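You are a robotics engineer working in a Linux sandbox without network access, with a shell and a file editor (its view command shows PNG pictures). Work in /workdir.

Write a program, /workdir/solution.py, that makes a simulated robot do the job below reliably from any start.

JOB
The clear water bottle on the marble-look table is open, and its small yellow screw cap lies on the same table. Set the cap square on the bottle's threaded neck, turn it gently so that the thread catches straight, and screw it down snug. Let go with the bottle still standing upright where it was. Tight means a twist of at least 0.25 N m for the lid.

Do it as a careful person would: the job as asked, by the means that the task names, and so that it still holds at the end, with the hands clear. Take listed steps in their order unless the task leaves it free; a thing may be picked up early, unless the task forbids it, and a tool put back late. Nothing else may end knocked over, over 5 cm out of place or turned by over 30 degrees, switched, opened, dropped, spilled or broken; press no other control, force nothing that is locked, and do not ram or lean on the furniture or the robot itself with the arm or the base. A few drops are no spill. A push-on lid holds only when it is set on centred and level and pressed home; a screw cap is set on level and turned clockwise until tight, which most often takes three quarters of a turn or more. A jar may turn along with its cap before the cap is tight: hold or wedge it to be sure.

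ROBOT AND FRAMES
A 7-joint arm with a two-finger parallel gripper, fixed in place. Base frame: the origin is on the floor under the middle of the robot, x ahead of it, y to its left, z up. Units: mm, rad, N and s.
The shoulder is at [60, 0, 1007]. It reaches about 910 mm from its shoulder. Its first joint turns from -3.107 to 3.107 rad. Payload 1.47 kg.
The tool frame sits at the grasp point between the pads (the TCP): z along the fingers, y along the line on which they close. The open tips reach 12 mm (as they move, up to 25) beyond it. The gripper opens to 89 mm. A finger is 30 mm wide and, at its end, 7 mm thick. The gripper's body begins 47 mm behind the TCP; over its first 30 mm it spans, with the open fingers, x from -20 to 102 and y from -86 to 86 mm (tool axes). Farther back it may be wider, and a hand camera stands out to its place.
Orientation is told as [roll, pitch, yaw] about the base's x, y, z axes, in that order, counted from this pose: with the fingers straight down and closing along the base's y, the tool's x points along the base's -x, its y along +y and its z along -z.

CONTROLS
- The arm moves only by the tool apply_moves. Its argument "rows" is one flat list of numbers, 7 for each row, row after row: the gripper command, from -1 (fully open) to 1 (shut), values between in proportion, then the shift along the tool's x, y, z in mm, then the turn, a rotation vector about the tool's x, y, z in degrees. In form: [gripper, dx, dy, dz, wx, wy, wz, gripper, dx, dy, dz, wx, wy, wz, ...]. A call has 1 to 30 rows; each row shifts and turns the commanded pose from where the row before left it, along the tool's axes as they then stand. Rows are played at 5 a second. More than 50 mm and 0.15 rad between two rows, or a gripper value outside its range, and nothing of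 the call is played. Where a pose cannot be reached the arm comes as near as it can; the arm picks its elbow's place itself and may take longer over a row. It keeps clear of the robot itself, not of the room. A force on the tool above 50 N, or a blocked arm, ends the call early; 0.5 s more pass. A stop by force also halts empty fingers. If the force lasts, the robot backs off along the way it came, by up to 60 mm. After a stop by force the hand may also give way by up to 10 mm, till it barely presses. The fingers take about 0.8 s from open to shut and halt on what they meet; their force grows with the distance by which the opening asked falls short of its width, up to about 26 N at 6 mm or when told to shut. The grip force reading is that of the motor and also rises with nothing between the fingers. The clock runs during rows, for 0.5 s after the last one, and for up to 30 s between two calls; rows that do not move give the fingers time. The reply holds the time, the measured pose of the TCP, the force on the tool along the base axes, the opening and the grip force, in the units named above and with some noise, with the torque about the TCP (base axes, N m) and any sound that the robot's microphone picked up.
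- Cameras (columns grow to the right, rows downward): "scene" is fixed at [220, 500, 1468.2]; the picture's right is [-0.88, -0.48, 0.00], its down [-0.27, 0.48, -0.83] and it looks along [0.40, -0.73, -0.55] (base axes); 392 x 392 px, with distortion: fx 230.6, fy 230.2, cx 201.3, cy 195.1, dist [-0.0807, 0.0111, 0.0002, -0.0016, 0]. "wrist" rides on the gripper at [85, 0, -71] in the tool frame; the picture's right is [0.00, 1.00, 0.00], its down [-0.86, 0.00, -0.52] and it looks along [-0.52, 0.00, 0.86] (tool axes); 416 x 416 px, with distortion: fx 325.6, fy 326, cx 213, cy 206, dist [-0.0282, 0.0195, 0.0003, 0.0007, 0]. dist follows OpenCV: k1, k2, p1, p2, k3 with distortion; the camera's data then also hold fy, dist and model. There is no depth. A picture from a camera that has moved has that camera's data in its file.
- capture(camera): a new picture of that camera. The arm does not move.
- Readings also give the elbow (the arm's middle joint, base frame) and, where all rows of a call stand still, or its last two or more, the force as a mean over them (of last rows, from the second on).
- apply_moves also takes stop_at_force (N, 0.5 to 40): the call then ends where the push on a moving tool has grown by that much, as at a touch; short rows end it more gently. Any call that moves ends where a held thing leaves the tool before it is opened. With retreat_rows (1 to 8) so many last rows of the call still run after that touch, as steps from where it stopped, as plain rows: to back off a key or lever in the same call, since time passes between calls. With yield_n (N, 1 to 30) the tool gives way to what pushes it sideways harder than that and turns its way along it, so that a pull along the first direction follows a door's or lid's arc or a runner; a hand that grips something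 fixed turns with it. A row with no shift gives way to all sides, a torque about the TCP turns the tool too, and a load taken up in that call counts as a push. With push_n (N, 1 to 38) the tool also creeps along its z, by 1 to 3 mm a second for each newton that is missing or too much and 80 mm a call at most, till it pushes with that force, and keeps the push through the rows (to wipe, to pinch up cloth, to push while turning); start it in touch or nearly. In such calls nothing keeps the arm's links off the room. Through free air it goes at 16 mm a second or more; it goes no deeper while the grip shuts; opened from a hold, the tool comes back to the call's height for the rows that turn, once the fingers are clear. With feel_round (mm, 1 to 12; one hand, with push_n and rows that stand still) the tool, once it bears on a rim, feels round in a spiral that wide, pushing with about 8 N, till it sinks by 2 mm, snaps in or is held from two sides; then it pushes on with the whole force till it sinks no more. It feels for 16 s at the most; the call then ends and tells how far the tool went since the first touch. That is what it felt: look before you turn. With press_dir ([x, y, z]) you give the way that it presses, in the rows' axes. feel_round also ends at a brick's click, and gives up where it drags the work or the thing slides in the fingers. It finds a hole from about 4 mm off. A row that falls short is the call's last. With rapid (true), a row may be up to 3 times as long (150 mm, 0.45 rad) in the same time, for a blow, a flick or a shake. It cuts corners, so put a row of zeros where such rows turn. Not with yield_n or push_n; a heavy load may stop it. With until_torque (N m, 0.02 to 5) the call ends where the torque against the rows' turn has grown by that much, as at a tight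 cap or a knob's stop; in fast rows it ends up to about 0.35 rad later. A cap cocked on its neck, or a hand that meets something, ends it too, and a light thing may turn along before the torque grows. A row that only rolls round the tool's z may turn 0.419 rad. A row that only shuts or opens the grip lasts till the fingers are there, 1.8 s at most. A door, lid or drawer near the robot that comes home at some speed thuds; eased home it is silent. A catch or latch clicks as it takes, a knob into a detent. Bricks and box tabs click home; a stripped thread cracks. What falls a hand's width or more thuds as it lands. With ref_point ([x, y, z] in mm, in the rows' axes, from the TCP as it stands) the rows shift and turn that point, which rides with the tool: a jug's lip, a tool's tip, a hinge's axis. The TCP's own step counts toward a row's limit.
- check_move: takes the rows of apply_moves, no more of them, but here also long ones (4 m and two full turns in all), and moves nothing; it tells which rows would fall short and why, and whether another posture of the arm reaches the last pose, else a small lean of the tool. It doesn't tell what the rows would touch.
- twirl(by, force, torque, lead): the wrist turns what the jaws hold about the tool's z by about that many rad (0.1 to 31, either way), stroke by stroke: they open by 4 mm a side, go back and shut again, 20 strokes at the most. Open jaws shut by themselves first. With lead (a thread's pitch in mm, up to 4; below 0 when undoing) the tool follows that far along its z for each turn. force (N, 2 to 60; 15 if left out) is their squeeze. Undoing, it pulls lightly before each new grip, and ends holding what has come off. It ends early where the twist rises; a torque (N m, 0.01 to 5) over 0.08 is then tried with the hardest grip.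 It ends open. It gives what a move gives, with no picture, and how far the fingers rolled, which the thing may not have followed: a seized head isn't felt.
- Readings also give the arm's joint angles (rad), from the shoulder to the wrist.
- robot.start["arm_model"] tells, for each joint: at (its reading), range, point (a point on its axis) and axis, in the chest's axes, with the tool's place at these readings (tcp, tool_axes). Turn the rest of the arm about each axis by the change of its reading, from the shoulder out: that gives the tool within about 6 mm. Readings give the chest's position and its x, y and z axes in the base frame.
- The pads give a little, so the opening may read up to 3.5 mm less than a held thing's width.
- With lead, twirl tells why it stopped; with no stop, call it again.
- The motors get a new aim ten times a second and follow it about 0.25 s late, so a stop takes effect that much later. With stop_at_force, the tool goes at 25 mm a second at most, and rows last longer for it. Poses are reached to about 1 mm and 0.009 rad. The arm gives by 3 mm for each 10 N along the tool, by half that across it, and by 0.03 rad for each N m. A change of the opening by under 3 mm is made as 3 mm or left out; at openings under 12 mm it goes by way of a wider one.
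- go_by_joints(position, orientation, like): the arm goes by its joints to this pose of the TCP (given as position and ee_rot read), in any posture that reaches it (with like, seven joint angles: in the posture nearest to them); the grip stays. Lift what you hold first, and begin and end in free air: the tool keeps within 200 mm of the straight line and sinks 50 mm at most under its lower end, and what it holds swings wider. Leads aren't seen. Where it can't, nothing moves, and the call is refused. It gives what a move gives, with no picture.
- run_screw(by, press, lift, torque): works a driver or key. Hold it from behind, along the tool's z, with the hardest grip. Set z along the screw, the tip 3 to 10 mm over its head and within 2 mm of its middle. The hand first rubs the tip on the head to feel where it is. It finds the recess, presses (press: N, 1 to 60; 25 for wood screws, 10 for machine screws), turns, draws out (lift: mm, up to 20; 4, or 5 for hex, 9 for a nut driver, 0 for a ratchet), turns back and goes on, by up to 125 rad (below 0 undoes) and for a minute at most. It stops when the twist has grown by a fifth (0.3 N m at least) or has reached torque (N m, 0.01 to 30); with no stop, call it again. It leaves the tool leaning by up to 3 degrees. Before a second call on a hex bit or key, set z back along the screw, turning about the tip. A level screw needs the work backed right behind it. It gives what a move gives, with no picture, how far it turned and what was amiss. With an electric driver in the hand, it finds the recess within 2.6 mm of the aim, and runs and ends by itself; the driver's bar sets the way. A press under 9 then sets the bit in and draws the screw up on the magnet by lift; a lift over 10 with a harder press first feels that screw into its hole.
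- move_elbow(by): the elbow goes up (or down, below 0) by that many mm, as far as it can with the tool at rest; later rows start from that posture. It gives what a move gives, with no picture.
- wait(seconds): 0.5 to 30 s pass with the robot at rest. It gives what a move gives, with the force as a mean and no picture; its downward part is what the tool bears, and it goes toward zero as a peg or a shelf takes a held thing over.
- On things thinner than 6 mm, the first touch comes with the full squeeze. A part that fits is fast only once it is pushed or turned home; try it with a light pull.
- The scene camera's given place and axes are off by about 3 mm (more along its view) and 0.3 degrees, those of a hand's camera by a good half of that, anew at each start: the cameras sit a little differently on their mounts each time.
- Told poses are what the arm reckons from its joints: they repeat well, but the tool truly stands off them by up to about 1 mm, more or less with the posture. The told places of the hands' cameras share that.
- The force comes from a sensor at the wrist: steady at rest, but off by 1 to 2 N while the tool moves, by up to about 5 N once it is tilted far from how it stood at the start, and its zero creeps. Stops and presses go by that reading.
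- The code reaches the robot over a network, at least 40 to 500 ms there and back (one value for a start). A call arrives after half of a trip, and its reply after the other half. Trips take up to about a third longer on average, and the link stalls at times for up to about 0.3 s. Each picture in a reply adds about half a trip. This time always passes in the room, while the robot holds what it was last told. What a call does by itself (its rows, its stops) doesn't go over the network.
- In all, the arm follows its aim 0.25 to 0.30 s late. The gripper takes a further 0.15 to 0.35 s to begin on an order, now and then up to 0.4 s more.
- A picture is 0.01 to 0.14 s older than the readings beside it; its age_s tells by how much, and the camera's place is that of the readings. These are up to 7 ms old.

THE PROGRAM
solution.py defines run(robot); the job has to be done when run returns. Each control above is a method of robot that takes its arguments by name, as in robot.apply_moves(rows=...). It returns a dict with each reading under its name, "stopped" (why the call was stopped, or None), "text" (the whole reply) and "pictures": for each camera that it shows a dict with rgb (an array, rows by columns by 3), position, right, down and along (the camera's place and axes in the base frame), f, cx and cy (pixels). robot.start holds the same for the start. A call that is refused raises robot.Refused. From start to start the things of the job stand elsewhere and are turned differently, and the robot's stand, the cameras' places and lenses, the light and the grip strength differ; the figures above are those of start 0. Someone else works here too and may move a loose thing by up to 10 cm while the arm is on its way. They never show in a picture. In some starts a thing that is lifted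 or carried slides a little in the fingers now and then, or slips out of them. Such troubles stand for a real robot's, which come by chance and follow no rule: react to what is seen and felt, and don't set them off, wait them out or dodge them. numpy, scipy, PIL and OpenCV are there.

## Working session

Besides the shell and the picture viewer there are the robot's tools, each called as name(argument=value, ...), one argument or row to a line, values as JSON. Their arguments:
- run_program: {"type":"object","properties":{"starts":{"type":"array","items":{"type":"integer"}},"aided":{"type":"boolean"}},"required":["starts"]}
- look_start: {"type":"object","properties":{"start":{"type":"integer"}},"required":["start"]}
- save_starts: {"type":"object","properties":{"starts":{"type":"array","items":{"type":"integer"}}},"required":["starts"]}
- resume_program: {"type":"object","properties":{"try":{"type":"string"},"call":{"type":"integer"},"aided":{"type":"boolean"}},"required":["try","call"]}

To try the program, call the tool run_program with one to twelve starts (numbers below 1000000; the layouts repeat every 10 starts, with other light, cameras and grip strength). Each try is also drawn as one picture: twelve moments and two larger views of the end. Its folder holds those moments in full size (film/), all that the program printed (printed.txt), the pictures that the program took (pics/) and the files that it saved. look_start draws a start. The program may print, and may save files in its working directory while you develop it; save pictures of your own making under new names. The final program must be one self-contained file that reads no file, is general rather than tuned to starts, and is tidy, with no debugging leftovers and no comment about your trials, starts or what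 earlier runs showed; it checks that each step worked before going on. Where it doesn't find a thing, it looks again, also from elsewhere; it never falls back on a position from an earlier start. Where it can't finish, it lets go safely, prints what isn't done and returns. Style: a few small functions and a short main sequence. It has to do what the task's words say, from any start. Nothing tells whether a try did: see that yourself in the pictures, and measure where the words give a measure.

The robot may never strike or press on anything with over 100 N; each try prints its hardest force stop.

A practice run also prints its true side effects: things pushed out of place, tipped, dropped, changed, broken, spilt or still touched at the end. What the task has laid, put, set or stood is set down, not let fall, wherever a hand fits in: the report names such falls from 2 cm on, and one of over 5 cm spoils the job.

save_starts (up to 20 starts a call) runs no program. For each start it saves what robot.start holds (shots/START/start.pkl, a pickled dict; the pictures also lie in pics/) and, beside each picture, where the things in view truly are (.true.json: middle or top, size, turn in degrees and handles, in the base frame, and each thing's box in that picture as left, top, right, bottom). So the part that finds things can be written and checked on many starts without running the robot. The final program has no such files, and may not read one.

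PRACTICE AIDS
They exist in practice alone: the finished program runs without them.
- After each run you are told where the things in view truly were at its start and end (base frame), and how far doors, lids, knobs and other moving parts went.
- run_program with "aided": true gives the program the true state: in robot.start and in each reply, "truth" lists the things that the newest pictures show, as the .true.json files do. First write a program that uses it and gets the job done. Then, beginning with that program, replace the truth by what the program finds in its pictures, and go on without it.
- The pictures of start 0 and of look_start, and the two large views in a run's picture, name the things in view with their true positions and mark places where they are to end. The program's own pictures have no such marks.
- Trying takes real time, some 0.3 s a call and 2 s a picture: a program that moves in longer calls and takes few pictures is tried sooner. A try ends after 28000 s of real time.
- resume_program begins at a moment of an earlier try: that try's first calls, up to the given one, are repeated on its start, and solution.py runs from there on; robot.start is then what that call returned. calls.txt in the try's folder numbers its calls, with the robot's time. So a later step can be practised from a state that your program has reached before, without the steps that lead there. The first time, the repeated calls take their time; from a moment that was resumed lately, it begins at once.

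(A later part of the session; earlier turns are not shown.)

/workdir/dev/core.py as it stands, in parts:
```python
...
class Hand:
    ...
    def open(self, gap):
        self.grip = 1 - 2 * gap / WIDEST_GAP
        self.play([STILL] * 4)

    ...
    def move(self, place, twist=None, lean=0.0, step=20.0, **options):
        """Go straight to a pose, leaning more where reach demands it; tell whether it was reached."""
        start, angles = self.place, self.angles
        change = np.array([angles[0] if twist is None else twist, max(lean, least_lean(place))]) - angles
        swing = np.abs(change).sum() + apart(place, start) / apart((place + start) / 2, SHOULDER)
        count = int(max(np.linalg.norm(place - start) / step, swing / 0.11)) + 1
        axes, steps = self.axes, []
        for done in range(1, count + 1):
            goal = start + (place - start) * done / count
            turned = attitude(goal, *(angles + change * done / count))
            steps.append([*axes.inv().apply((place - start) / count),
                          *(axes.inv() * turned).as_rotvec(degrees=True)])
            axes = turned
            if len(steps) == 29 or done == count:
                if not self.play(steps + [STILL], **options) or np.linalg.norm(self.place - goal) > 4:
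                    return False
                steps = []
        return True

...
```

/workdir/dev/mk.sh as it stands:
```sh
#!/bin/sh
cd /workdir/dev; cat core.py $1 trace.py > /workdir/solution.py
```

```bash
cd /workdir/dev; python - <<'EOF'
s=open('core.py').read()
def rep(a,b):
    global s
    assert s.count(a)==1,(s.count(a),a)
    s=s.replace(a,b)
rep('''        start, angles = self.place, self.angles
''','''        start, angles, length = self.place, self.angles, np.linalg.norm(place - self.place)
''')
rep("max(np.linalg.norm(place - start) / step,","max(length / step,")
rep("np.linalg.norm(self.place - goal) > 4:","np.linalg.norm(self.place - goal) > 4 + length / 60:")
open('core.py','w').write(s)
EOF
cp core.py core_v5.py; cd ..; dev/mk.sh; cat dev/stat.py
```

```text
import sys,re,pickle,numpy as np,glob
for d in sys.argv[1:]:
    if not glob.glob(d+'/log.pkl'): print(d,'NO LOG'); continue
    t=open(d+'/trace.txt').read()
    l=pickle.load(open(d+'/log.pkl','rb'))
    felt=re.findall(r'< feel_top\s+= ([-\d.]+)',t)
    tq=re.findall(r" 8 \{'push_n': 38\}.*? T \[.*?, .*?, (.*?)\]",t)
    att=[len(re.findall(r'14\.5, 12',x)) for x in re.findall(r'> set_cap_on(.*?)[<!] set_cap_on',t,re.S)]
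    tr=[r.get('truth') for _,r,_ in l if r.get('truth')]
    b=[x for T in tr for x in T if x['name']=='water bottle']; c=[x for T in tr for x in T if x['name']=='lid']
    extra=''
    if b and c: extra='bottle moved %.0f spin %.0f maxtilt %d lid %s'%(np.linalg.norm(np.subtract(b[0]['centre'],b[-1]['centre'])),(b[-1]['yaw']-b[0]['yaw']+180)%360-180,max(x['tilt'] for x in b),c[-1]['centre'])
    print(d.split('/')[-1],'t',l[-1][2]['time'],'att',att,'felt',felt,'T',tq,extra,'|',open(d+'/printed.txt').read().strip().replace('\n',' / '))
```

run_program(
  starts=[52,53,54,55,56,57,58,59,60,61,45,47],
  aided=true,
)

```text
start 52: the program ran to its end; ended at 177 s after 80 calls; force stops 0; side effects: none; picture: runs/040_start52/film.png
truly, at the start (base frame, mm): water bottle middle [401.0, 223.0, 986.0], turned -176.0 degrees
truly, at the end (base frame, mm): water bottle middle [403.0, 225.0, 986.0], turned 168.0 degrees; lid middle [403.0, 225.0, 1090.0], turned -119.0 degrees

start 53: the program ran to its end; ended at 178 s after 86 calls; force stops 0; side effects: none; picture: runs/040_start53/film.png
truly, at the start (base frame, mm): water bottle middle [542.0, 268.0, 986.0], turned 168.0 degrees
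truly, at the end (base frame, mm): water bottle middle [540.0, 267.0, 986.0], turned 124.0 degrees; lid middle [540.0, 267.0, 1090.0], turned -151.0 degrees

start 54: the program ran to its end; ended at 153 s after 78 calls; force stops 0; side effects: none; picture: runs/040_start54/film.png
truly, at the start (base frame, mm): water bottle middle [481.0, 366.0, 986.0], turned -135.0 degrees
truly, at the end (base frame, mm): water bottle middle [483.0, 368.0, 986.0], turned -142.0 degrees; lid middle [483.0, 368.0, 1090.0], turned -100.0 degrees

start 55: the program ran to its end; ended at 247 s after 113 calls; force stops 0; side effects: none; picture: runs/040_start55/film.png
truly, at the start (base frame, mm): water bottle middle [575.0, 494.0, 986.0], turned -155.0 degrees
truly, at the end (base frame, mm): water bottle middle [574.0, 494.0, 986.0], turned -159.0 degrees

start 56: the program ran to its end; ended at 146 s after 78 calls; force stops 0; side effects: none; picture: runs/040_start56/film.png
truly, at the start (base frame, mm): water bottle middle [339.0, 410.0, 986.0], turned 165.0 degrees
truly, at the end (base frame, mm): water bottle middle [341.0, 409.0, 986.0], turned 151.0 degrees; lid middle [341.0, 409.0, 1090.0], turned -95.0 degrees

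start 57: the program ran to its end; ended at 247 s after 113 calls; force stops 0; side effects: none; picture: runs/040_start57/film.png
truly, at the start (base frame, mm): water bottle middle [559.0, 482.0, 986.0], turned -80.0 degrees
truly, at the end (base frame, mm): water bottle middle [561.0, 483.0, 986.0], turned -85.0 degrees

start 58: the program ran to its end; ended at 221 s after 112 calls; force stops 0; side effects: none; picture: runs/040_start58/film.png
truly, at the start (base frame, mm): water bottle middle [515.0, 374.0, 986.0], turned 60.0 degrees
truly, at the end (base frame, mm): water bottle middle [514.0, 373.0, 986.0], turned 42.0 degrees; lid middle [514.0, 373.0, 1090.0], turned -111.0 degrees

start 59: the program ran to its end; ended at 150 s after 79 calls; force stops 0; side effects: none; picture: runs/040_start59/film.png
truly, at the start (base frame, mm): water bottle middle [336.0, 221.0, 986.0], turned 118.0 degrees
truly, at the end (base frame, mm): water bottle middle [335.0, 221.0, 986.0], turned 103.0 degrees; lid middle [335.0, 221.0, 1090.0], turned -127.0 degrees

start 60: the program ran to its end; ended at 162 s after 79 calls; force stops 0; side effects: none; picture: runs/040_start60/film.png
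truly, at the start (base frame, mm): water bottle middle [469.0, 229.0, 986.0], turned -107.0 degrees
truly, at the end (base frame, mm): water bottle middle [471.0, 229.0, 986.0], turned -117.0 degrees; lid middle [471.0, 229.0, 1090.0], turned -118.0 degrees

start 61: the program ran to its end; ended at 262 s after 131 calls; force stops 0; side effects: none; picture: runs/040_start61/film.png
truly, at the start (base frame, mm): water bottle middle [662.0, 392.0, 986.0], turned -17.0 degrees
truly, at the end (base frame, mm): water bottle middle [662.0, 396.0, 986.0], turned -32.0 degrees

start 45: the program ran to its end; ended at 234 s after 115 calls; force stops 0; side effects: none; picture: runs/040_start45/film.png
truly, at the start (base frame, mm): water bottle middle [575.0, 494.0, 986.0], turned -155.0 degrees
truly, at the end (base frame, mm): water bottle middle [575.0, 494.0, 986.0], turned -164.0 degrees

start 47: the program ran to its end; ended at 262 s after 111 calls; force stops 0; side effects: none; picture: runs/040_start47/film.png
truly, at the start (base frame, mm): water bottle middle [559.0, 482.0, 986.0], turned -80.0 degrees; lid middle [601.0, 177.0, 886.0], turned -45.0 degrees
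truly, at the end (base frame, mm): water bottle middle [560.0, 481.0, 986.0], turned -92.0 degrees
```

```bash
cd /workdir; sed -i "s/ 8 \\\\{'push_n': 38/ 5 \\\\{'push_n': 38/" dev/stat.py; python dev/stat.py runs/040_*; cat dev/rel.py
```

```text
040_start45 t 233.4 att [1] felt ['7.4', '10.2'] T ['0.26', '0.29', '0.31'] bottle moved 0 spin -9 maxtilt 1 lid [575.0, 494.0, 1090.0] | 
040_start47 t 261.7 att [1] felt ['7.3', '10.0'] T ['0.25', '0.29'] bottle moved 1 spin -12 maxtilt 1 lid [560.0, 481.0, 1090.0] | 
040_start52 t 176.0 att [1] felt ['7.8', '10.5'] T ['0.2', '0.32'] bottle moved 3 spin -16 maxtilt 1 lid [403.0, 225.0, 1090.0] | 
040_start53 t 177.4 att [1] felt ['7.3', '9.8'] T ['0.25', '0.24', '0.26', '0.27', '0.26', '0.28'] bottle moved 2 spin -44 maxtilt 0 lid [540.0, 267.0, 1090.0] | 
040_start54 t 152.9 att [1] felt ['6.9', '10.1'] T ['0.22', '0.31'] bottle moved 3 spin -7 maxtilt 0 lid [483.0, 368.0, 1090.0] | 
040_start55 t 246.4 att [1] felt ['7.3', '9.9'] T ['0.18', '0.33'] bottle moved 1 spin -4 maxtilt 0 lid [574.0, 494.0, 1090.0] | 
040_start56 t 145.8 att [1] felt ['7.0', '10.0'] T ['0.25', '0.28'] bottle moved 2 spin -14 maxtilt 1 lid [341.0, 409.0, 1090.0] | 
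040_start57 t 246.0 att [1] felt ['7.3', '9.9'] T ['0.25', '0.29'] bottle moved 2 spin -5 maxtilt 1 lid [561.0, 483.0, 1090.0] | 
040_start58 t 221.3 att [1] felt ['7.4', '10.0'] T ['0.23', '0.33'] bottle moved 1 spin -18 maxtilt 1 lid [514.0, 373.0, 1090.0] | 
040_start59 t 149.8 att [1] felt ['7.1', '10.0'] T ['0.25', '0.28'] bottle moved 1 spin -15 maxtilt 0 lid [335.0, 221.0, 1090.0] | 
040_start60 t 161.4 att [1] felt ['7.5', '10.0'] T ['0.25', '0.31'] bottle moved 2 spin -10 maxtilt 1 lid [471.0, 229.0, 1090.0] | 
040_start61 t 261.3 att [4] felt ['7.3', '10.0'] T ['0.26', '0.31'] bottle moved 4 spin -15 maxtilt 1 lid [662.0, 396.0, 1090.0] | 
import pickle,glob,numpy as np,os,sys
for d in sys.argv[1:]:
    if not os.path.exists(d+'/log.pkl'): continue
    l=pickle.load(open(d+'/log.pkl','rb'))
    out=[]; b0=None
    for n,r,last in l:
        T={t['name']:t for t in r.get('truth') or []}
        if 'lid' in T and 'water bottle' in T:
            c,b=T['lid'],T['water bottle']
            if b0 is None and abs(c['centre'][2]-1093)<=1 and np.hypot(*np.subtract(c['centre'],b['centre'])[:2])<3: b0=b['yaw']; r0=c['yaw']-b['yaw']
            if b0 is not None:
                v=(int((r0-(c['yaw']-b['yaw'])+20)%360-20),int((b0-b['yaw']+180)%360-180))
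                if not out or max(abs(v[0]-out[-1][0]),abs(v[1]-out[-1][1]))>1: out.append(v)
    print(d[5:],out)
```

View /workdir/runs/040_start53/film.png

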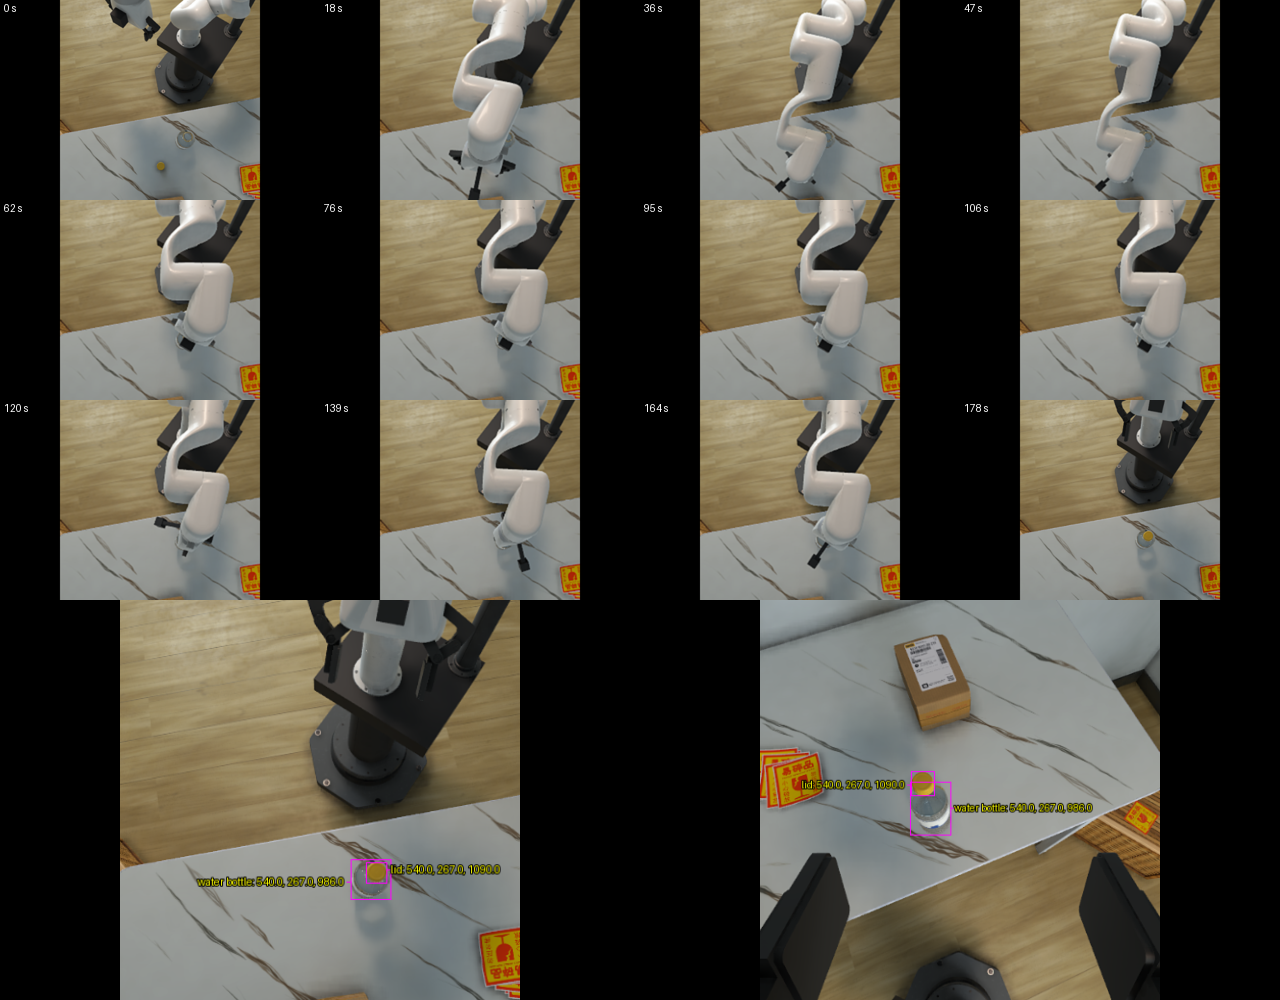

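```bash
cd /workdir; wc dev/core.py; diff dev/core.py dev/core_v5.py && echo same; sed -n 1,330p dev/core.py
```

```text
  656  3319 27877 dev/core.py
same
"""Screws the yellow cap onto the open water bottle.

The hand camera finds the cap and the yellow ring on the bottle's neck. The cap is set on with the
hand upright, run down gently, and tightened while the hand holds the bottle down on the table.
A bottle beyond the upright hand's reach is brought nearer for that and put back afterwards.
A cap that has slipped out is looked for again and, if need be, turned the right way up.
Lengths are in mm, angles in rad, forces in N.
"""
from collections import namedtuple
from itertools import combinations, product

import cv2
import numpy as np
from scipy import ndimage
from scipy.spatial.transform import Rotation

CAP_RADIUS, CAP_HEIGHT = 15.8, 13.0
BOTTLE_RADIUS, BOTTLE_HEIGHT = 32.0, 213.0
RING_HEIGHT = 198.0                     # of the lower edge of the yellow ring on the neck
CAP_EDGE, RING_EDGE = 14.5, 14.8        # radii at which the yellow of each is seen to end
CATCH_DEPTH, SEAT_DEPTH = 6.8, 9.7      # how far the cap sinks over the rim: to the thread, to its seat
TIGHT = 0.28                            # N m, a little over what is asked

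SHOULDER = np.array([60.0, 0.0, 1007.0])
WRIST_IN, WRIST_BACK, WRIST_REACH = 76.0, 247.0, 635.0
CAP_REACH, BOTTLE_REACH = 690.0, 565.0  # how far out the upright hand can work on each
BOTTLE_LEAN = 0.75                      # of the hand that fetches the bottle from farther out
ELBOW_ROOM, LEAN_ROOM = 125.0, 170.0    # from the bottle, for the upright and the leaning hand at the cap
OPEN_GAP, WIDEST_GAP = 55.0, 89.0
OPEN_TIPS = np.array([15.0, 34.0, 22.0])  # the outer corner of the fingers at the open gap
SHUT_TIP = 24.8                         # how far the shut fingers reach past the TCP
GRIP_HEIGHT = 26.5                      # of the TCP over the held cap's lower edge
TRAVEL_HEIGHT = BOTTLE_HEIGHT + 70.0
MOST_TWIST = 2.7
SCOOP, TIPPED = (2.95, 0.58), (0, 1.08)  # twist and lean; from one to the other stands a flat cap on its side
HAND_OUTLINE = np.array([[x, side * y, 0.0] for side in (1, -1)
                         for x, y in ((110, 10), (102, 45), (50, 70), (0, 86), (-40, 70), (-62, 25))])
LOW_OUTLINE = np.maximum(HAND_OUTLINE, [-20, -86, 0])  # of the part nearest to the fingers
SWEEPS = ((380, 1400, 0.87), (320, 1400, 0.45), (480, 1300, 0.95))  # how far out, how high, what lean
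UP = np.array([0.0, 0.0, 1.0])
DOWN = Rotation.from_euler("y", np.pi)
STILL = np.zeros(6)

Patch = namedtuple("Patch", "ray distance roundness lengthwise")


class Trouble(Exception):
    """A step did not work."""


def require(condition, complaint):
    if not condition:
        raise Trouble(complaint)


# Geometry

def level(angle):
    return np.stack([np.cos(angle), np.sin(angle), np.zeros_like(angle)], -1)


def circle(count):
    return level(np.linspace(0, 2 * np.pi, count, endpoint=False))


def unit(vectors):
    return vectors / np.linalg.norm(vectors, axis=-1, keepdims=True)


def bearing(vector):
    return np.arctan2(vector[1], vector[0])


def apart(a, b):
    return np.linalg.norm((a - b)[..., :2], axis=-1)


def at_height(place, z):
    return np.array([place[0], place[1], z])


def grid(middle, reach, step):
    ticks = np.arange(-reach, reach + step / 2, step)
    x, y = np.meshgrid(ticks, ticks, indexing="ij")
    return middle + np.dstack([x, y, 0 * x])


def best(points, scores):
    index = np.unravel_index(np.argmax(scores), scores.shape)
    return points[index], scores[index]


def attitude(place, twist, lean):
    """The hand leaning away from the robot and twisted about its fingers (0: camera outwards)."""
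    return Rotation.from_euler("ZYZ", [bearing(place - SHOULDER), -lean, twist + np.pi]) * DOWN


def least_lean(place):
    leans = np.linspace(0, 1.2, 241)
    out = apart(place, SHOULDER) - WRIST_IN * np.cos(leans) - WRIST_BACK * np.sin(leans)
    up = place[2] - SHOULDER[2] + WRIST_BACK * np.cos(leans) - WRIST_IN * np.sin(leans)
    within = np.hypot(out, up) <= WRIST_REACH
    require(within.any(), "the place is out of reach")
    return leans[np.argmax(within)]


# The hand

class Hand:
    def __init__(self, robot):
        self.robot, self.state, self.grip = robot, robot.start, -1.0

    @property
    def place(self):
        return np.array(self.state["position"], float)

    @property
    def axes(self):
        return Rotation.from_euler("xyz", self.state["ee_rot"]) * DOWN

    @property
    def angles(self):
        """Twist and lean as they stand."""
        turn = (attitude(self.place, 0, 0).inv() * self.axes).as_matrix()
        return np.array([np.arctan2(-turn[1, 0], turn[1, 1]), np.arctan2(turn[0, 2], turn[2, 2])])

    @property
    def torque(self):
        return self.state["wrist_torque"][2]

    @property
    def holding(self):
        return self.grip == 1 and 20 < self.state["grip_width"] < 35 and self.state["gripper_force"] > 8

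    def look(self):
        return View(self.robot.capture(camera="wrist")["pictures"]["wrist"])

    def play(self, steps, **options):
        rows = [float(value) for step in steps for value in (self.grip, *step)]
        self.state = self.robot.apply_moves(rows=rows, **options)
        return not self.state["stopped"]

    def open(self, gap):
        self.grip = 1 - 2 * gap / WIDEST_GAP
        self.play([STILL] * 4)

    def grasp(self):
        self.open(38)
        self.open(0)
        if not self.holding:
            self.open(OPEN_GAP)
            raise Trouble("the fingers missed")

    def move(self, place, twist=None, lean=0.0, step=20.0, **options):
        """Go straight to a pose, leaning more where reach demands it; tell whether it was reached."""
        start, angles, length = self.place, self.angles, np.linalg.norm(place - self.place)
        change = np.array([angles[0] if twist is None else twist, max(lean, least_lean(place))]) - angles
        swing = np.abs(change).sum() + apart(place, start) / apart((place + start) / 2, SHOULDER)
        count = int(max(length / step, swing / 0.11)) + 1
        axes, steps = self.axes, []
        for done in range(1, count + 1):
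            goal = start + (place - start) * done / count
            turned = attitude(goal, *(angles + change * done / count))
            steps.append([*axes.inv().apply((place - start) / count),
                          *(axes.inv() * turned).as_rotvec(degrees=True)])
            axes = turned
            if len(steps) == 29 or done == count:
                if not self.play(steps + [STILL], **options) or np.linalg.norm(self.place - goal) > 4 + length / 60:
                    return False
                steps = []
        return True

    def go(self, place, twist=None, lean=0.0, **options):
        require(self.move(place, twist, lean, **options), "the hand was stopped on its way")

    def swing(self, place, lean):
        """Go by the joints, into the posture that leaves the wrist free to twist either way."""
        try:
            self.state = self.robot.go_by_joints(
                position=place.tolist(), like=[float(bearing(place - SHOULDER)), -0.6, 0, 1.7, 0, 1.2, 0],
                orientation=(attitude(place, 0, lean) * DOWN.inv()).as_euler("xyz").tolist())
        except self.robot.Refused:
            self.go(place, 0, lean)

    def rise(self, z, step=12.0):
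        """Go straight up; after a push the first pass falls short by what the arm had given."""
        for advance in (self.move, self.go):
            if self.place[2] < z - 2:
                advance(at_height(self.place, z), lean=self.angles[1], step=step)

    def touch(self, depth):
        """Sink slowly, by that much at most; tell whether something bears the hand."""
        return not self.move(self.place - depth * UP, lean=self.angles[1], step=1.2, stop_at_force=3)

    def bear(self, force):
        """Creep down till the hand rests on something with that force."""
        for _ in range(4):
            z = self.place[2]
            self.play([STILL] * 6, push_n=force)
            if z - self.place[2] < 0.7:
                return

    def press(self, force):
        """Push straight down, setting the hand upright and giving way to any sideways force."""
        shift = 0.35 * at_height(self.state["wrist_force"], 0)
        tilt = np.degrees(np.cross(self.axes.apply(UP), -UP))
        self.play([self.axes.inv().apply([shift, tilt]).ravel()] + [STILL] * 3, push_n=force)

    def turn(self, angle, rows, force, **options):
        """Turn clockwise about the fingers while pushing down."""
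        self.press(force)
        return self.play([[0, 0, 0, 0, 0, np.degrees(angle) / rows]] * rows, push_n=force, **options)


# Seeing

class View:
    """A picture, as brightness and yellowness against the table's own colour."""

    def __init__(self, picture):
        self.eye = np.array(picture["position"], float)
        self.axes = np.array([picture[key] for key in ("right", "down", "along")], float)
        self.focal = np.array([picture["f"], picture["fy"]])
        self.middle = np.array([picture["cx"], picture["cy"]])
        self.bend = picture["dist"][:2]
        rgb = cv2.GaussianBlur(picture["rgb"].astype(np.float32), (0, 0), 0.6)
        rgb /= np.median(rgb[rgb[..., 2] >= np.median(rgb[..., 2])], axis=0)
        self.light = rgb.mean(axis=2)
        self.yellow = (rgb[..., 1] - rgb[..., 2]) / (3 * self.light + 0.15)

    def stretch(self, flat):
        square = np.minimum((flat ** 2).sum(-1, keepdims=True), 2)
        return 1 + self.bend[0] * square + self.bend[1] * square ** 2

    def rays(self, pixels):
        flat = (pixels - self.middle) / self.focal
        return unit(self.axes[2] + flat / self.stretch(flat) @ self.axes[:2])

    def sample(self, image, points):
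        seen = (points - self.eye) @ self.axes.T
        flat = seen[..., :2] / np.maximum(seen[..., 2:], 1)
        pixels = self.middle + self.focal * flat * self.stretch(flat)
        return cv2.remap(image, pixels.astype(np.float32), None, cv2.INTER_LINEAR)


def yellow_patches(view, least_roundness):
    """Lone, solid yellow patches, the roundest first, each as far away as if it were the cap."""
    labels, _ = ndimage.label(ndimage.binary_fill_holes(ndimage.binary_closing(view.yellow > 0.17)))
    patches = []
    for label in np.flatnonzero(np.bincount(labels.ravel()) > 50)[1:]:
        rays = view.rays(np.argwhere(labels == label)[:, ::-1])
        spreads, ways = np.linalg.eigh(np.cov(rays.T))
        short, long = 2 * np.sqrt(spreads[1:])
        area = ((rays @ view.axes[2]) ** 3).sum() / view.focal.prod()
        around = rays.mean(0) + 1.6 * long * circle(32)[None, :, :2] @ ways[:, 1:].T
        lone = np.median(view.sample(view.yellow, view.eye + 100 * around)) < 0.07
        solid = area > 0.93 * np.pi * short * long and np.median(view.yellow[labels == label]) > 0.2
        if lone and solid and short > least_roundness * long:
            patches.append(Patch(unit(rays.mean(0)), (CAP_RADIUS + 0.7) / long, short / long, ways[:, 2]))
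    return sorted(patches, key=lambda patch: -patch.roundness)


def find_table(views):
    """The table's height, from where two lines of sight to the loose cap cross."""
    for one, other in combinations(views, 2):
        for patch, match in product(yellow_patches(one, 0.7), yellow_patches(other, 0.7)):
            length, other_length = np.linalg.lstsq(np.c_[patch.ray, -match.ray], other.eye - one.eye, rcond=None)[0]
            middle = one.eye + length * patch.ray
            miss = np.linalg.norm(other.eye + other_length * match.ray - middle)
            if miss < 6 and 0.8 * length < patch.distance < 1.3 * length:
                return middle[2] - CAP_HEIGHT / 2
    return None


def find_cap(view, z, least_roundness=0.35):
    """The middle of the cap's lower edge, if it is seen at that height."""
    for patch in yellow_patches(view, least_roundness):
        length = (z + CAP_HEIGHT / 2 - view.eye[2]) / patch.ray[2]
        if 0.8 * length < patch.distance < 1.3 * length:
            return at_height(view.eye + length * patch.ray, z)
    return None


def find_top(view, table):
    """The cap where it sits on the bottle."""
    return find_cap(view, table + BOTTLE_HEIGHT - SEAT_DEPTH, 0.6)


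def cap_facing(view, cap):
    """Which way the cap's top faces, seen from above; for a cap on its side, its axis either way."""
    patch = max(yellow_patches(view, 0), key=lambda patch: patch.ray @ (cap - view.eye))
    if patch.roundness < 0.82:
        return unit(np.cross(patch.lengthwise, UP))
    inside, rim = (np.median(view.sample(view.light, cap + CAP_HEIGHT * UP + radius * circle(24)[None]))
                   for radius in (9.5, CAP_EDGE))
    return -UP if inside < 0.77 * rim else UP


def find_ring(view, guess, reach):
    """The middle of the thin yellow ring, searched for around a guess at its height."""
    points = grid(guess + 2 * UP, reach, 2.0)
    inner, band, outer = (np.array([view.sample(view.yellow, points + radius * way) for way in circle(16)])
                          for radius in (8, 14.5, 21))
    ground = np.maximum(inner, outer)
    scores = np.clip(band - ground, -0.04, 0.08).mean(0) - 0.3 * np.median(ground, 0).clip(0)
    ring, score = best(points, scores)
    return ring - 2 * UP if score > 0.03 else None


def find_edge(view, guess, radius, reach, width):
    """The exact middle of a level circle whose near side borders a yellow band of that width."""
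    ways = level(bearing(view.eye - guess) + np.linspace(-1.1, 1.1, 31))
    for step in (0.5, 0.1):
        points = grid(guess, reach, step)
        deep, inner, outer = (np.array([view.sample(view.yellow, points + (radius + shift) * way) for way in ways])
                              for shift in (-width, -0.6, 0.6))
        guess, score = best(points, (np.minimum(deep, inner) - outer).mean(0))
        reach = 1.0
    require(score > 0.04, "the cap or the neck is not where it should be")
    return guess


def cap_edge(view, guess):
    return find_edge(view, guess, CAP_EDGE, 12, 5.0)


def ring_edge(view, guess):
    return find_edge(view, guess, RING_EDGE, 5, 0.6)
```

```bash
cd /workdir; sed -n 330,700p dev/core.py
```

```text
def confirmed(findings):
    """The latest place on which two views agree."""
    places = [place for place in reversed(findings) if place is not None]
    return next(((a + b) / 2 for a, b in combinations(places, 2) if apart(a, b) < 15), None)


class Scene:
    """Where the things were last seen, and how much bare table lies around each place."""

    def __init__(self):
        self.table = self.cap = self.bottle = self.home = self.clearance = None
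        self.table_felt = self.capped = False

    def survey(self, hand, cap_needed):
        """Sweep the table from one viewpoint after another, till the things are found."""
        views, findings = [], []
        self.table = self.table if self.table_felt else None
        for view in viewpoints(hand):
            views.append(view)
            self.table = find_table(views) if self.table is None else self.table
            if self.table is None or len(views) < 3:
                continue
            findings += map(self.search, views[len(findings):])
            top, cap, ring = map(confirmed, zip(*findings))
            self.capped = top is not None
            if self.capped or ring is not None and (cap is not None or not cap_needed):
                self.bottle = top if self.capped else ring
                self.cap = top if self.capped else self.cap if cap is None else cap
                self.map_room(views)
                return
        raise Trouble("the cap or the bottle was not found")

    def search(self, view):
        ahead = self.over(view.eye + 450 * view.axes[2], RING_HEIGHT)
        return find_top(view, self.table), find_cap(view, self.table), find_ring(view, ahead, 360)

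    def find_neck(self, view):
        if self.capped:
            return find_top(view, self.table)
        return find_ring(view, self.over(self.bottle, RING_HEIGHT), 40)

    def map_room(self, views):
        places, bare = grid(at_height(SHOULDER, self.table), 1000, 5.0), []
        for view in views:
            covered = ndimage.median_filter((view.yellow > 0.085) | (view.light < 0.4), 5)
            bare.append(view.sample(np.float32(~ndimage.binary_fill_holes(covered)), places) > 0.5)
        under_cap = apart(places, self.bottle if self.cap is None else self.cap) < 35
        self.clearance = 5.0 * ndimage.distance_transform_edt(np.any(bare, axis=0) | under_cap)

    def over(self, thing, height):
        return at_height(thing, self.table + height)

    def room(self, points):
        cells = (points - SHOULDER + 1000)[..., :2] / 5.0
        return ndimage.map_coordinates(self.clearance, np.moveaxis(cells, -1, 0), order=1)

    def clearest_twist(self, facing):
        """Of the twists that close the fingers across the cap's axis, the one that leaves the hand most room."""
        def merit(twist):
            axes = attitude(self.cap, twist, least_lean(self.over(self.cap, 40)))
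            whole, low = self.cap + axes.apply(HAND_OUTLINE), self.cap + axes.apply(LOW_OUTLINE)
            room = min(self.room(low).min() + 10, apart(whole, self.bottle).min() - BOTTLE_RADIUS, 40)
            return abs(axes.apply([0, 1, 0]) @ facing) < 0.06, room - abs(twist)
        return max(np.linspace(-MOST_TWIST, MOST_TWIST, 55), key=merit)

    def free_spot(self, thing, other, reach, berth):
        """A near place within reach to which a thing can be moved over bare table, well clear of the other."""
        spots = grid(thing, 500, 10.0).reshape(-1, 3)
        spots = spots[np.abs(apart(spots, SHOULDER) - reach + 80) < 50]
        paths, arms = (np.linspace([end] * len(spots), spots, 40) for end in (thing, SHOULDER))
        beside = np.minimum(self.room(paths) - BOTTLE_RADIUS, apart(paths, other) - min(berth, apart(thing, other)))
        margin = np.min([np.where(apart(paths, thing) > 60, beside, 100).min(0),
                         self.room(spots) - berth + 60, apart(arms, other).min(0) - berth], axis=0)
        require(margin.max() > -20, "there is no free place within reach")
        return best(spots, np.minimum(margin, 25) - 0.05 * apart(spots, thing))[0]

    def cap_spot(self):
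        return self.free_spot(self.cap, self.bottle, CAP_REACH, LEAN_ROOM)

    def bottle_spot(self):
        return self.free_spot(self.bottle, self.cap, BOTTLE_REACH, ELBOW_ROOM + 10)


def viewpoints(hand):
    hand.rise(1300, step=25)
    if not hand.holding:
        hand.open(WIDEST_GAP)
    for out, z, lean in SWEEPS:
        for azimuth in np.arange(1.2, -1.3, -0.4):
            hand.swing(at_height(SHOULDER + out * level(azimuth), z), lean)
            yield hand.look()


def sight(hand, find, expected):
    """Find a thing below the hand; where glare hides it, look again from either side."""
    middle, lean = hand.place, hand.angles[1]
    aside = 0.35 * (middle[2] + 70 - expected[2])
    for side in (0, 1, -1):
        if side:
            hand.go(middle + hand.axes.apply([0, side * aside, 0]), lean=lean)
        view = hand.look()
        place = find(view)
        if place is not None and apart(place, expected) < aside / 2:
            return view, at_height(place, expected[2])
    raise Trouble("a thing is no longer where it was")


# Moving things

def set_down(hand, scene):
    if hand.holding:
        hand.touch(30)
    hand.open(70)
    hand.rise(scene.table + TRAVEL_HEIGHT)


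def carry(hand, scene, shift, tip=False):
    """Move what was just grasped, barely clear of the table, and perhaps tip it towards the robot."""
    lean, lifted = hand.angles[1], hand.place + 12 * UP
    try:
        hand.go(lifted, lean=lean, step=2)
        require(hand.holding and hand.move(lifted + at_height(shift, 0), lean=lean, step=8, stop_at_force=2.5),
                "what was carried slipped or met something")
        if tip:
            hand.go(hand.place, 0, 0.0, stop_at_force=8)
            hand.go(hand.place, *TIPPED, stop_at_force=8)
    finally:
        set_down(hand, scene)


def move_bottle(hand, scene, spot):
    def hold(neck, lift):
        return scene.over(neck, RING_HEIGHT + lift) - attitude(neck, 0, BOTTLE_LEAN).apply(OPEN_TIPS * UP)

    hand.go(hold(scene.bottle, 120), 0, BOTTLE_LEAN)
    hand.open(70)
    hand.go(hold(scene.bottle, 60), 0, BOTTLE_LEAN, stop_at_force=6)
    _, neck = sight(hand, scene.find_neck, scene.over(scene.bottle, RING_HEIGHT))
    for lift in (55, 0):
        hand.go(hold(neck, lift), 0, BOTTLE_LEAN, step=3, stop_at_force=5)
    hand.grasp()
    scene.home = neck if scene.home is None else scene.home
    carry(hand, scene, hold(spot, 0) - hold(neck, 0))
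    scene.bottle = spot


def grasp_cap(hand, scene, facing, twist, lean=0.0):
    """Home in on the cap, feel for the table beside it, and grasp it."""
    lean = max(lean, least_lean(scene.over(scene.cap, 40)))
    axes = attitude(scene.cap, twist, lean)
    tips = np.abs(axes.inv().apply(UP)) @ OPEN_TIPS
    raised = 0 if facing[2] else CAP_RADIUS - CAP_HEIGHT / 2
    hand.go(scene.over(scene.cap, TRAVEL_HEIGHT), twist, lean)
    hand.open(OPEN_GAP)
    for height in (120, 60):
        hand.go(scene.over(scene.cap, height), lean=lean, stop_at_force=6)
        cap = find_cap(hand.look(), scene.table + raised)
        if cap is not None:
            require(apart(cap, scene.cap) < 20, "the cap is no longer where it was")
            scene.cap = cap
    hand.go(scene.over(scene.cap - axes.apply(13 * UP), tips + 14), lean=lean, step=5, stop_at_force=5)
    require(hand.touch(33), "the table was not felt")
    scene.table, scene.table_felt = hand.place[2] - tips, True
    hand.rise(hand.place[2] + 4.5 - 2 * lean, step=3)
    hand.grasp()


def take_cap(hand, scene):
    """Take the cap by its sides, top up; first turn it over and bring it nearer, as far as need be."""
    for _ in range(6):
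        hand.go(scene.over(scene.cap, TRAVEL_HEIGHT), 0)
        view, scene.cap = sight(hand, lambda view: find_cap(view, scene.table), scene.over(scene.cap, 0))
        facing = cap_facing(view, scene.cap)
        if facing[2] > 0 and apart(scene.cap, SHOULDER) < CAP_REACH:
            grasp_cap(hand, scene, facing, scene.clearest_twist(facing))
            return
        spot = scene.cap_spot()
        stand_up = facing[2] < 0 and apart(spot, scene.cap) < 30
        grasp_cap(hand, scene, facing, *(SCOOP if stand_up else [scene.clearest_twist(facing)]))
        carry(hand, scene, spot - scene.cap, tip=stand_up or facing[2] == 0)
        scene.cap = spot
    raise Trouble("the cap does not come to lie the right way up")


def put_cap_down(hand, scene):
    scene.cap = scene.cap_spot()
    hand.go(scene.over(scene.cap, TRAVEL_HEIGHT), scene.clearest_twist(UP))
    hand.go(scene.over(scene.cap, GRIP_HEIGHT + 15), stop_at_force=5)
    set_down(hand, scene)


# Capping

def measure_neck(hand, scene):
    """See the neck from opposite sides; tell how far off the camera shows it from the second."""
    hand.rise(scene.table + TRAVEL_HEIGHT)
    sights = []
    for twist in (MOST_TWIST - np.pi, MOST_TWIST):
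        require(scene.capped or hand.holding, "the cap slipped out")
        hand.go(scene.over(scene.bottle, TRAVEL_HEIGHT), twist)
        sights.append(ring_edge(*sight(hand, scene.find_neck, scene.over(scene.bottle, RING_HEIGHT))))
        scene.bottle = np.mean(sights, axis=0)
    return sights[1] - scene.bottle


def set_cap_on(hand, scene, camera_error):
    """Rest the cap on the rim, a little to one side; line it up by sight till it sinks past the rim."""
    aside = scene.bottle + hand.axes.apply([-5, 0, 0])
    hand.go(scene.over(aside, BOTTLE_HEIGHT + GRIP_HEIGHT + 10), step=5, stop_at_force=5)
    hand.bear(4)
    for attempt in range(6):
        require(hand.holding, "the cap slipped out")
        rested, view = hand.place, hand.look()
        cap = cap_edge(view, scene.over(rested, BOTTLE_HEIGHT))
        ring = ring_edge(view, scene.over(scene.bottle + camera_error, RING_HEIGHT))
        scene.bottle = ring - camera_error
        search = 0.8 * (attempt > 1) * level(2.4 * attempt)
        hand.rise(rested[2] + CATCH_DEPTH + 2, step=3)
        hand.go(at_height(rested + ring - cap + search, hand.place[2]))
        hand.bear(4)
        if hand.holding and abs(rested[2] - hand.place[2] - CATCH_DEPTH) < 2:
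            return
    raise Trouble("the cap does not go over the neck")


def feel_top(hand, scene, twist):
    """Let go and rest the fingertips on the cap; tell how far it has sunk over the rim."""
    on_rim = BOTTLE_HEIGHT + CAP_HEIGHT + SHUT_TIP
    hand.open(44)
    hand.rise(scene.table + on_rim + 5, step=5)
    hand.go(scene.over(scene.bottle, on_rim + 5), twist)
    hand.open(0)
    hand.bear(5)
    sunk = scene.table + on_rim - hand.place[2]
    require(sunk < SEAT_DEPTH + 2, "the cap is not on the neck")
    return sunk


def regrip(hand, scene, sunk):
    hand.rise(hand.place[2] + 6, step=3)
    hand.open(44)
    hand.go(at_height(scene.bottle, hand.place[2]), MOST_TWIST)
    hand.go(scene.over(scene.bottle, BOTTLE_HEIGHT - sunk + GRIP_HEIGHT), step=3, stop_at_force=5)
    hand.grasp()


def run_down(hand, scene):
    """Start the thread under a light push and turn the cap, never by force, down to its seat."""
    sunk = feel_top(hand, scene, MOST_TWIST)
    for _ in range(4):
        if sunk > SEAT_DEPTH - 1.2:
            return
        regrip(hand, scene, sunk)
        require(sunk > CATCH_DEPTH - 2.5, "the cap is not square on the neck")
        if hand.turn(0.8, 6, 6, until_torque=0.07):
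            hand.turn(3.7, 24, 14, until_torque=0.07)
        hand.press(1)
        scene.bottle = hand.place
        sunk = feel_top(hand, scene, 0.4)
    raise Trouble("the cap does not run down to its seat")


def tighten(hand):
    """Bear on the cap with the fingertips, so that the table holds the bottle, and twist."""
    idle, twist = hand.torque, 0
    for force in (20, 38):
        hand.press(force)
    for _ in range(10):
        if twist < TIGHT:
            hand.turn(0.15, 5, 38)
            twist = hand.torque - idle
    for force in (15, 5, 1):
        hand.press(force)
    require(twist >= TIGHT, "the cap is not tight")


# The job

def take_stock(hand, scene, cap_needed):
    """See where the things are, and empty the hand."""
    scene.survey(hand, cap_needed and not hand.holding)
    if hand.holding:
        put_cap_down(hand, scene)


def cap_bottle(hand, scene):
    take_stock(hand, scene, cap_needed=True)
    crowded = not scene.capped and apart(scene.cap, scene.bottle) < ELBOW_ROOM
    if crowded or apart(scene.bottle, SHOULDER) > BOTTLE_REACH:
        move_bottle(hand, scene, scene.bottle_spot())
    if not scene.capped:
        take_cap(hand, scene)
    camera_error = measure_neck(hand, scene)
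    if not scene.capped:
        set_cap_on(hand, scene, camera_error)
    run_down(hand, scene)
    tighten(hand)


def leave_in_place(hand, scene):
    """Put the bottle back if it was moved, and see that it stands there."""
    take_stock(hand, scene, cap_needed=False)
    if scene.home is not None and apart(scene.bottle, scene.home) > 15:
        move_bottle(hand, scene, scene.home)
        scene.survey(hand, cap_needed=False)
        require(apart(scene.bottle, scene.home) < 15, "the bottle is not back in its place")


def persist(step, hand, scene, tries):
    for _ in range(tries):
        try:
            step(hand, scene)
            return True
        except (Trouble, hand.robot.Refused) as trouble:
            print("Trouble:", trouble)
    return False


def run(robot):
    hand, scene = Hand(robot), Scene()
    tight = persist(cap_bottle, hand, scene, 12)
    in_place = persist(leave_in_place, hand, scene, 6)
    if not (tight and scene.capped):
        print("Not done: the cap is not seen to be screwed down tight.")
    if not in_place:
        print("Not done: the bottle is not seen to stand where it was.")
```

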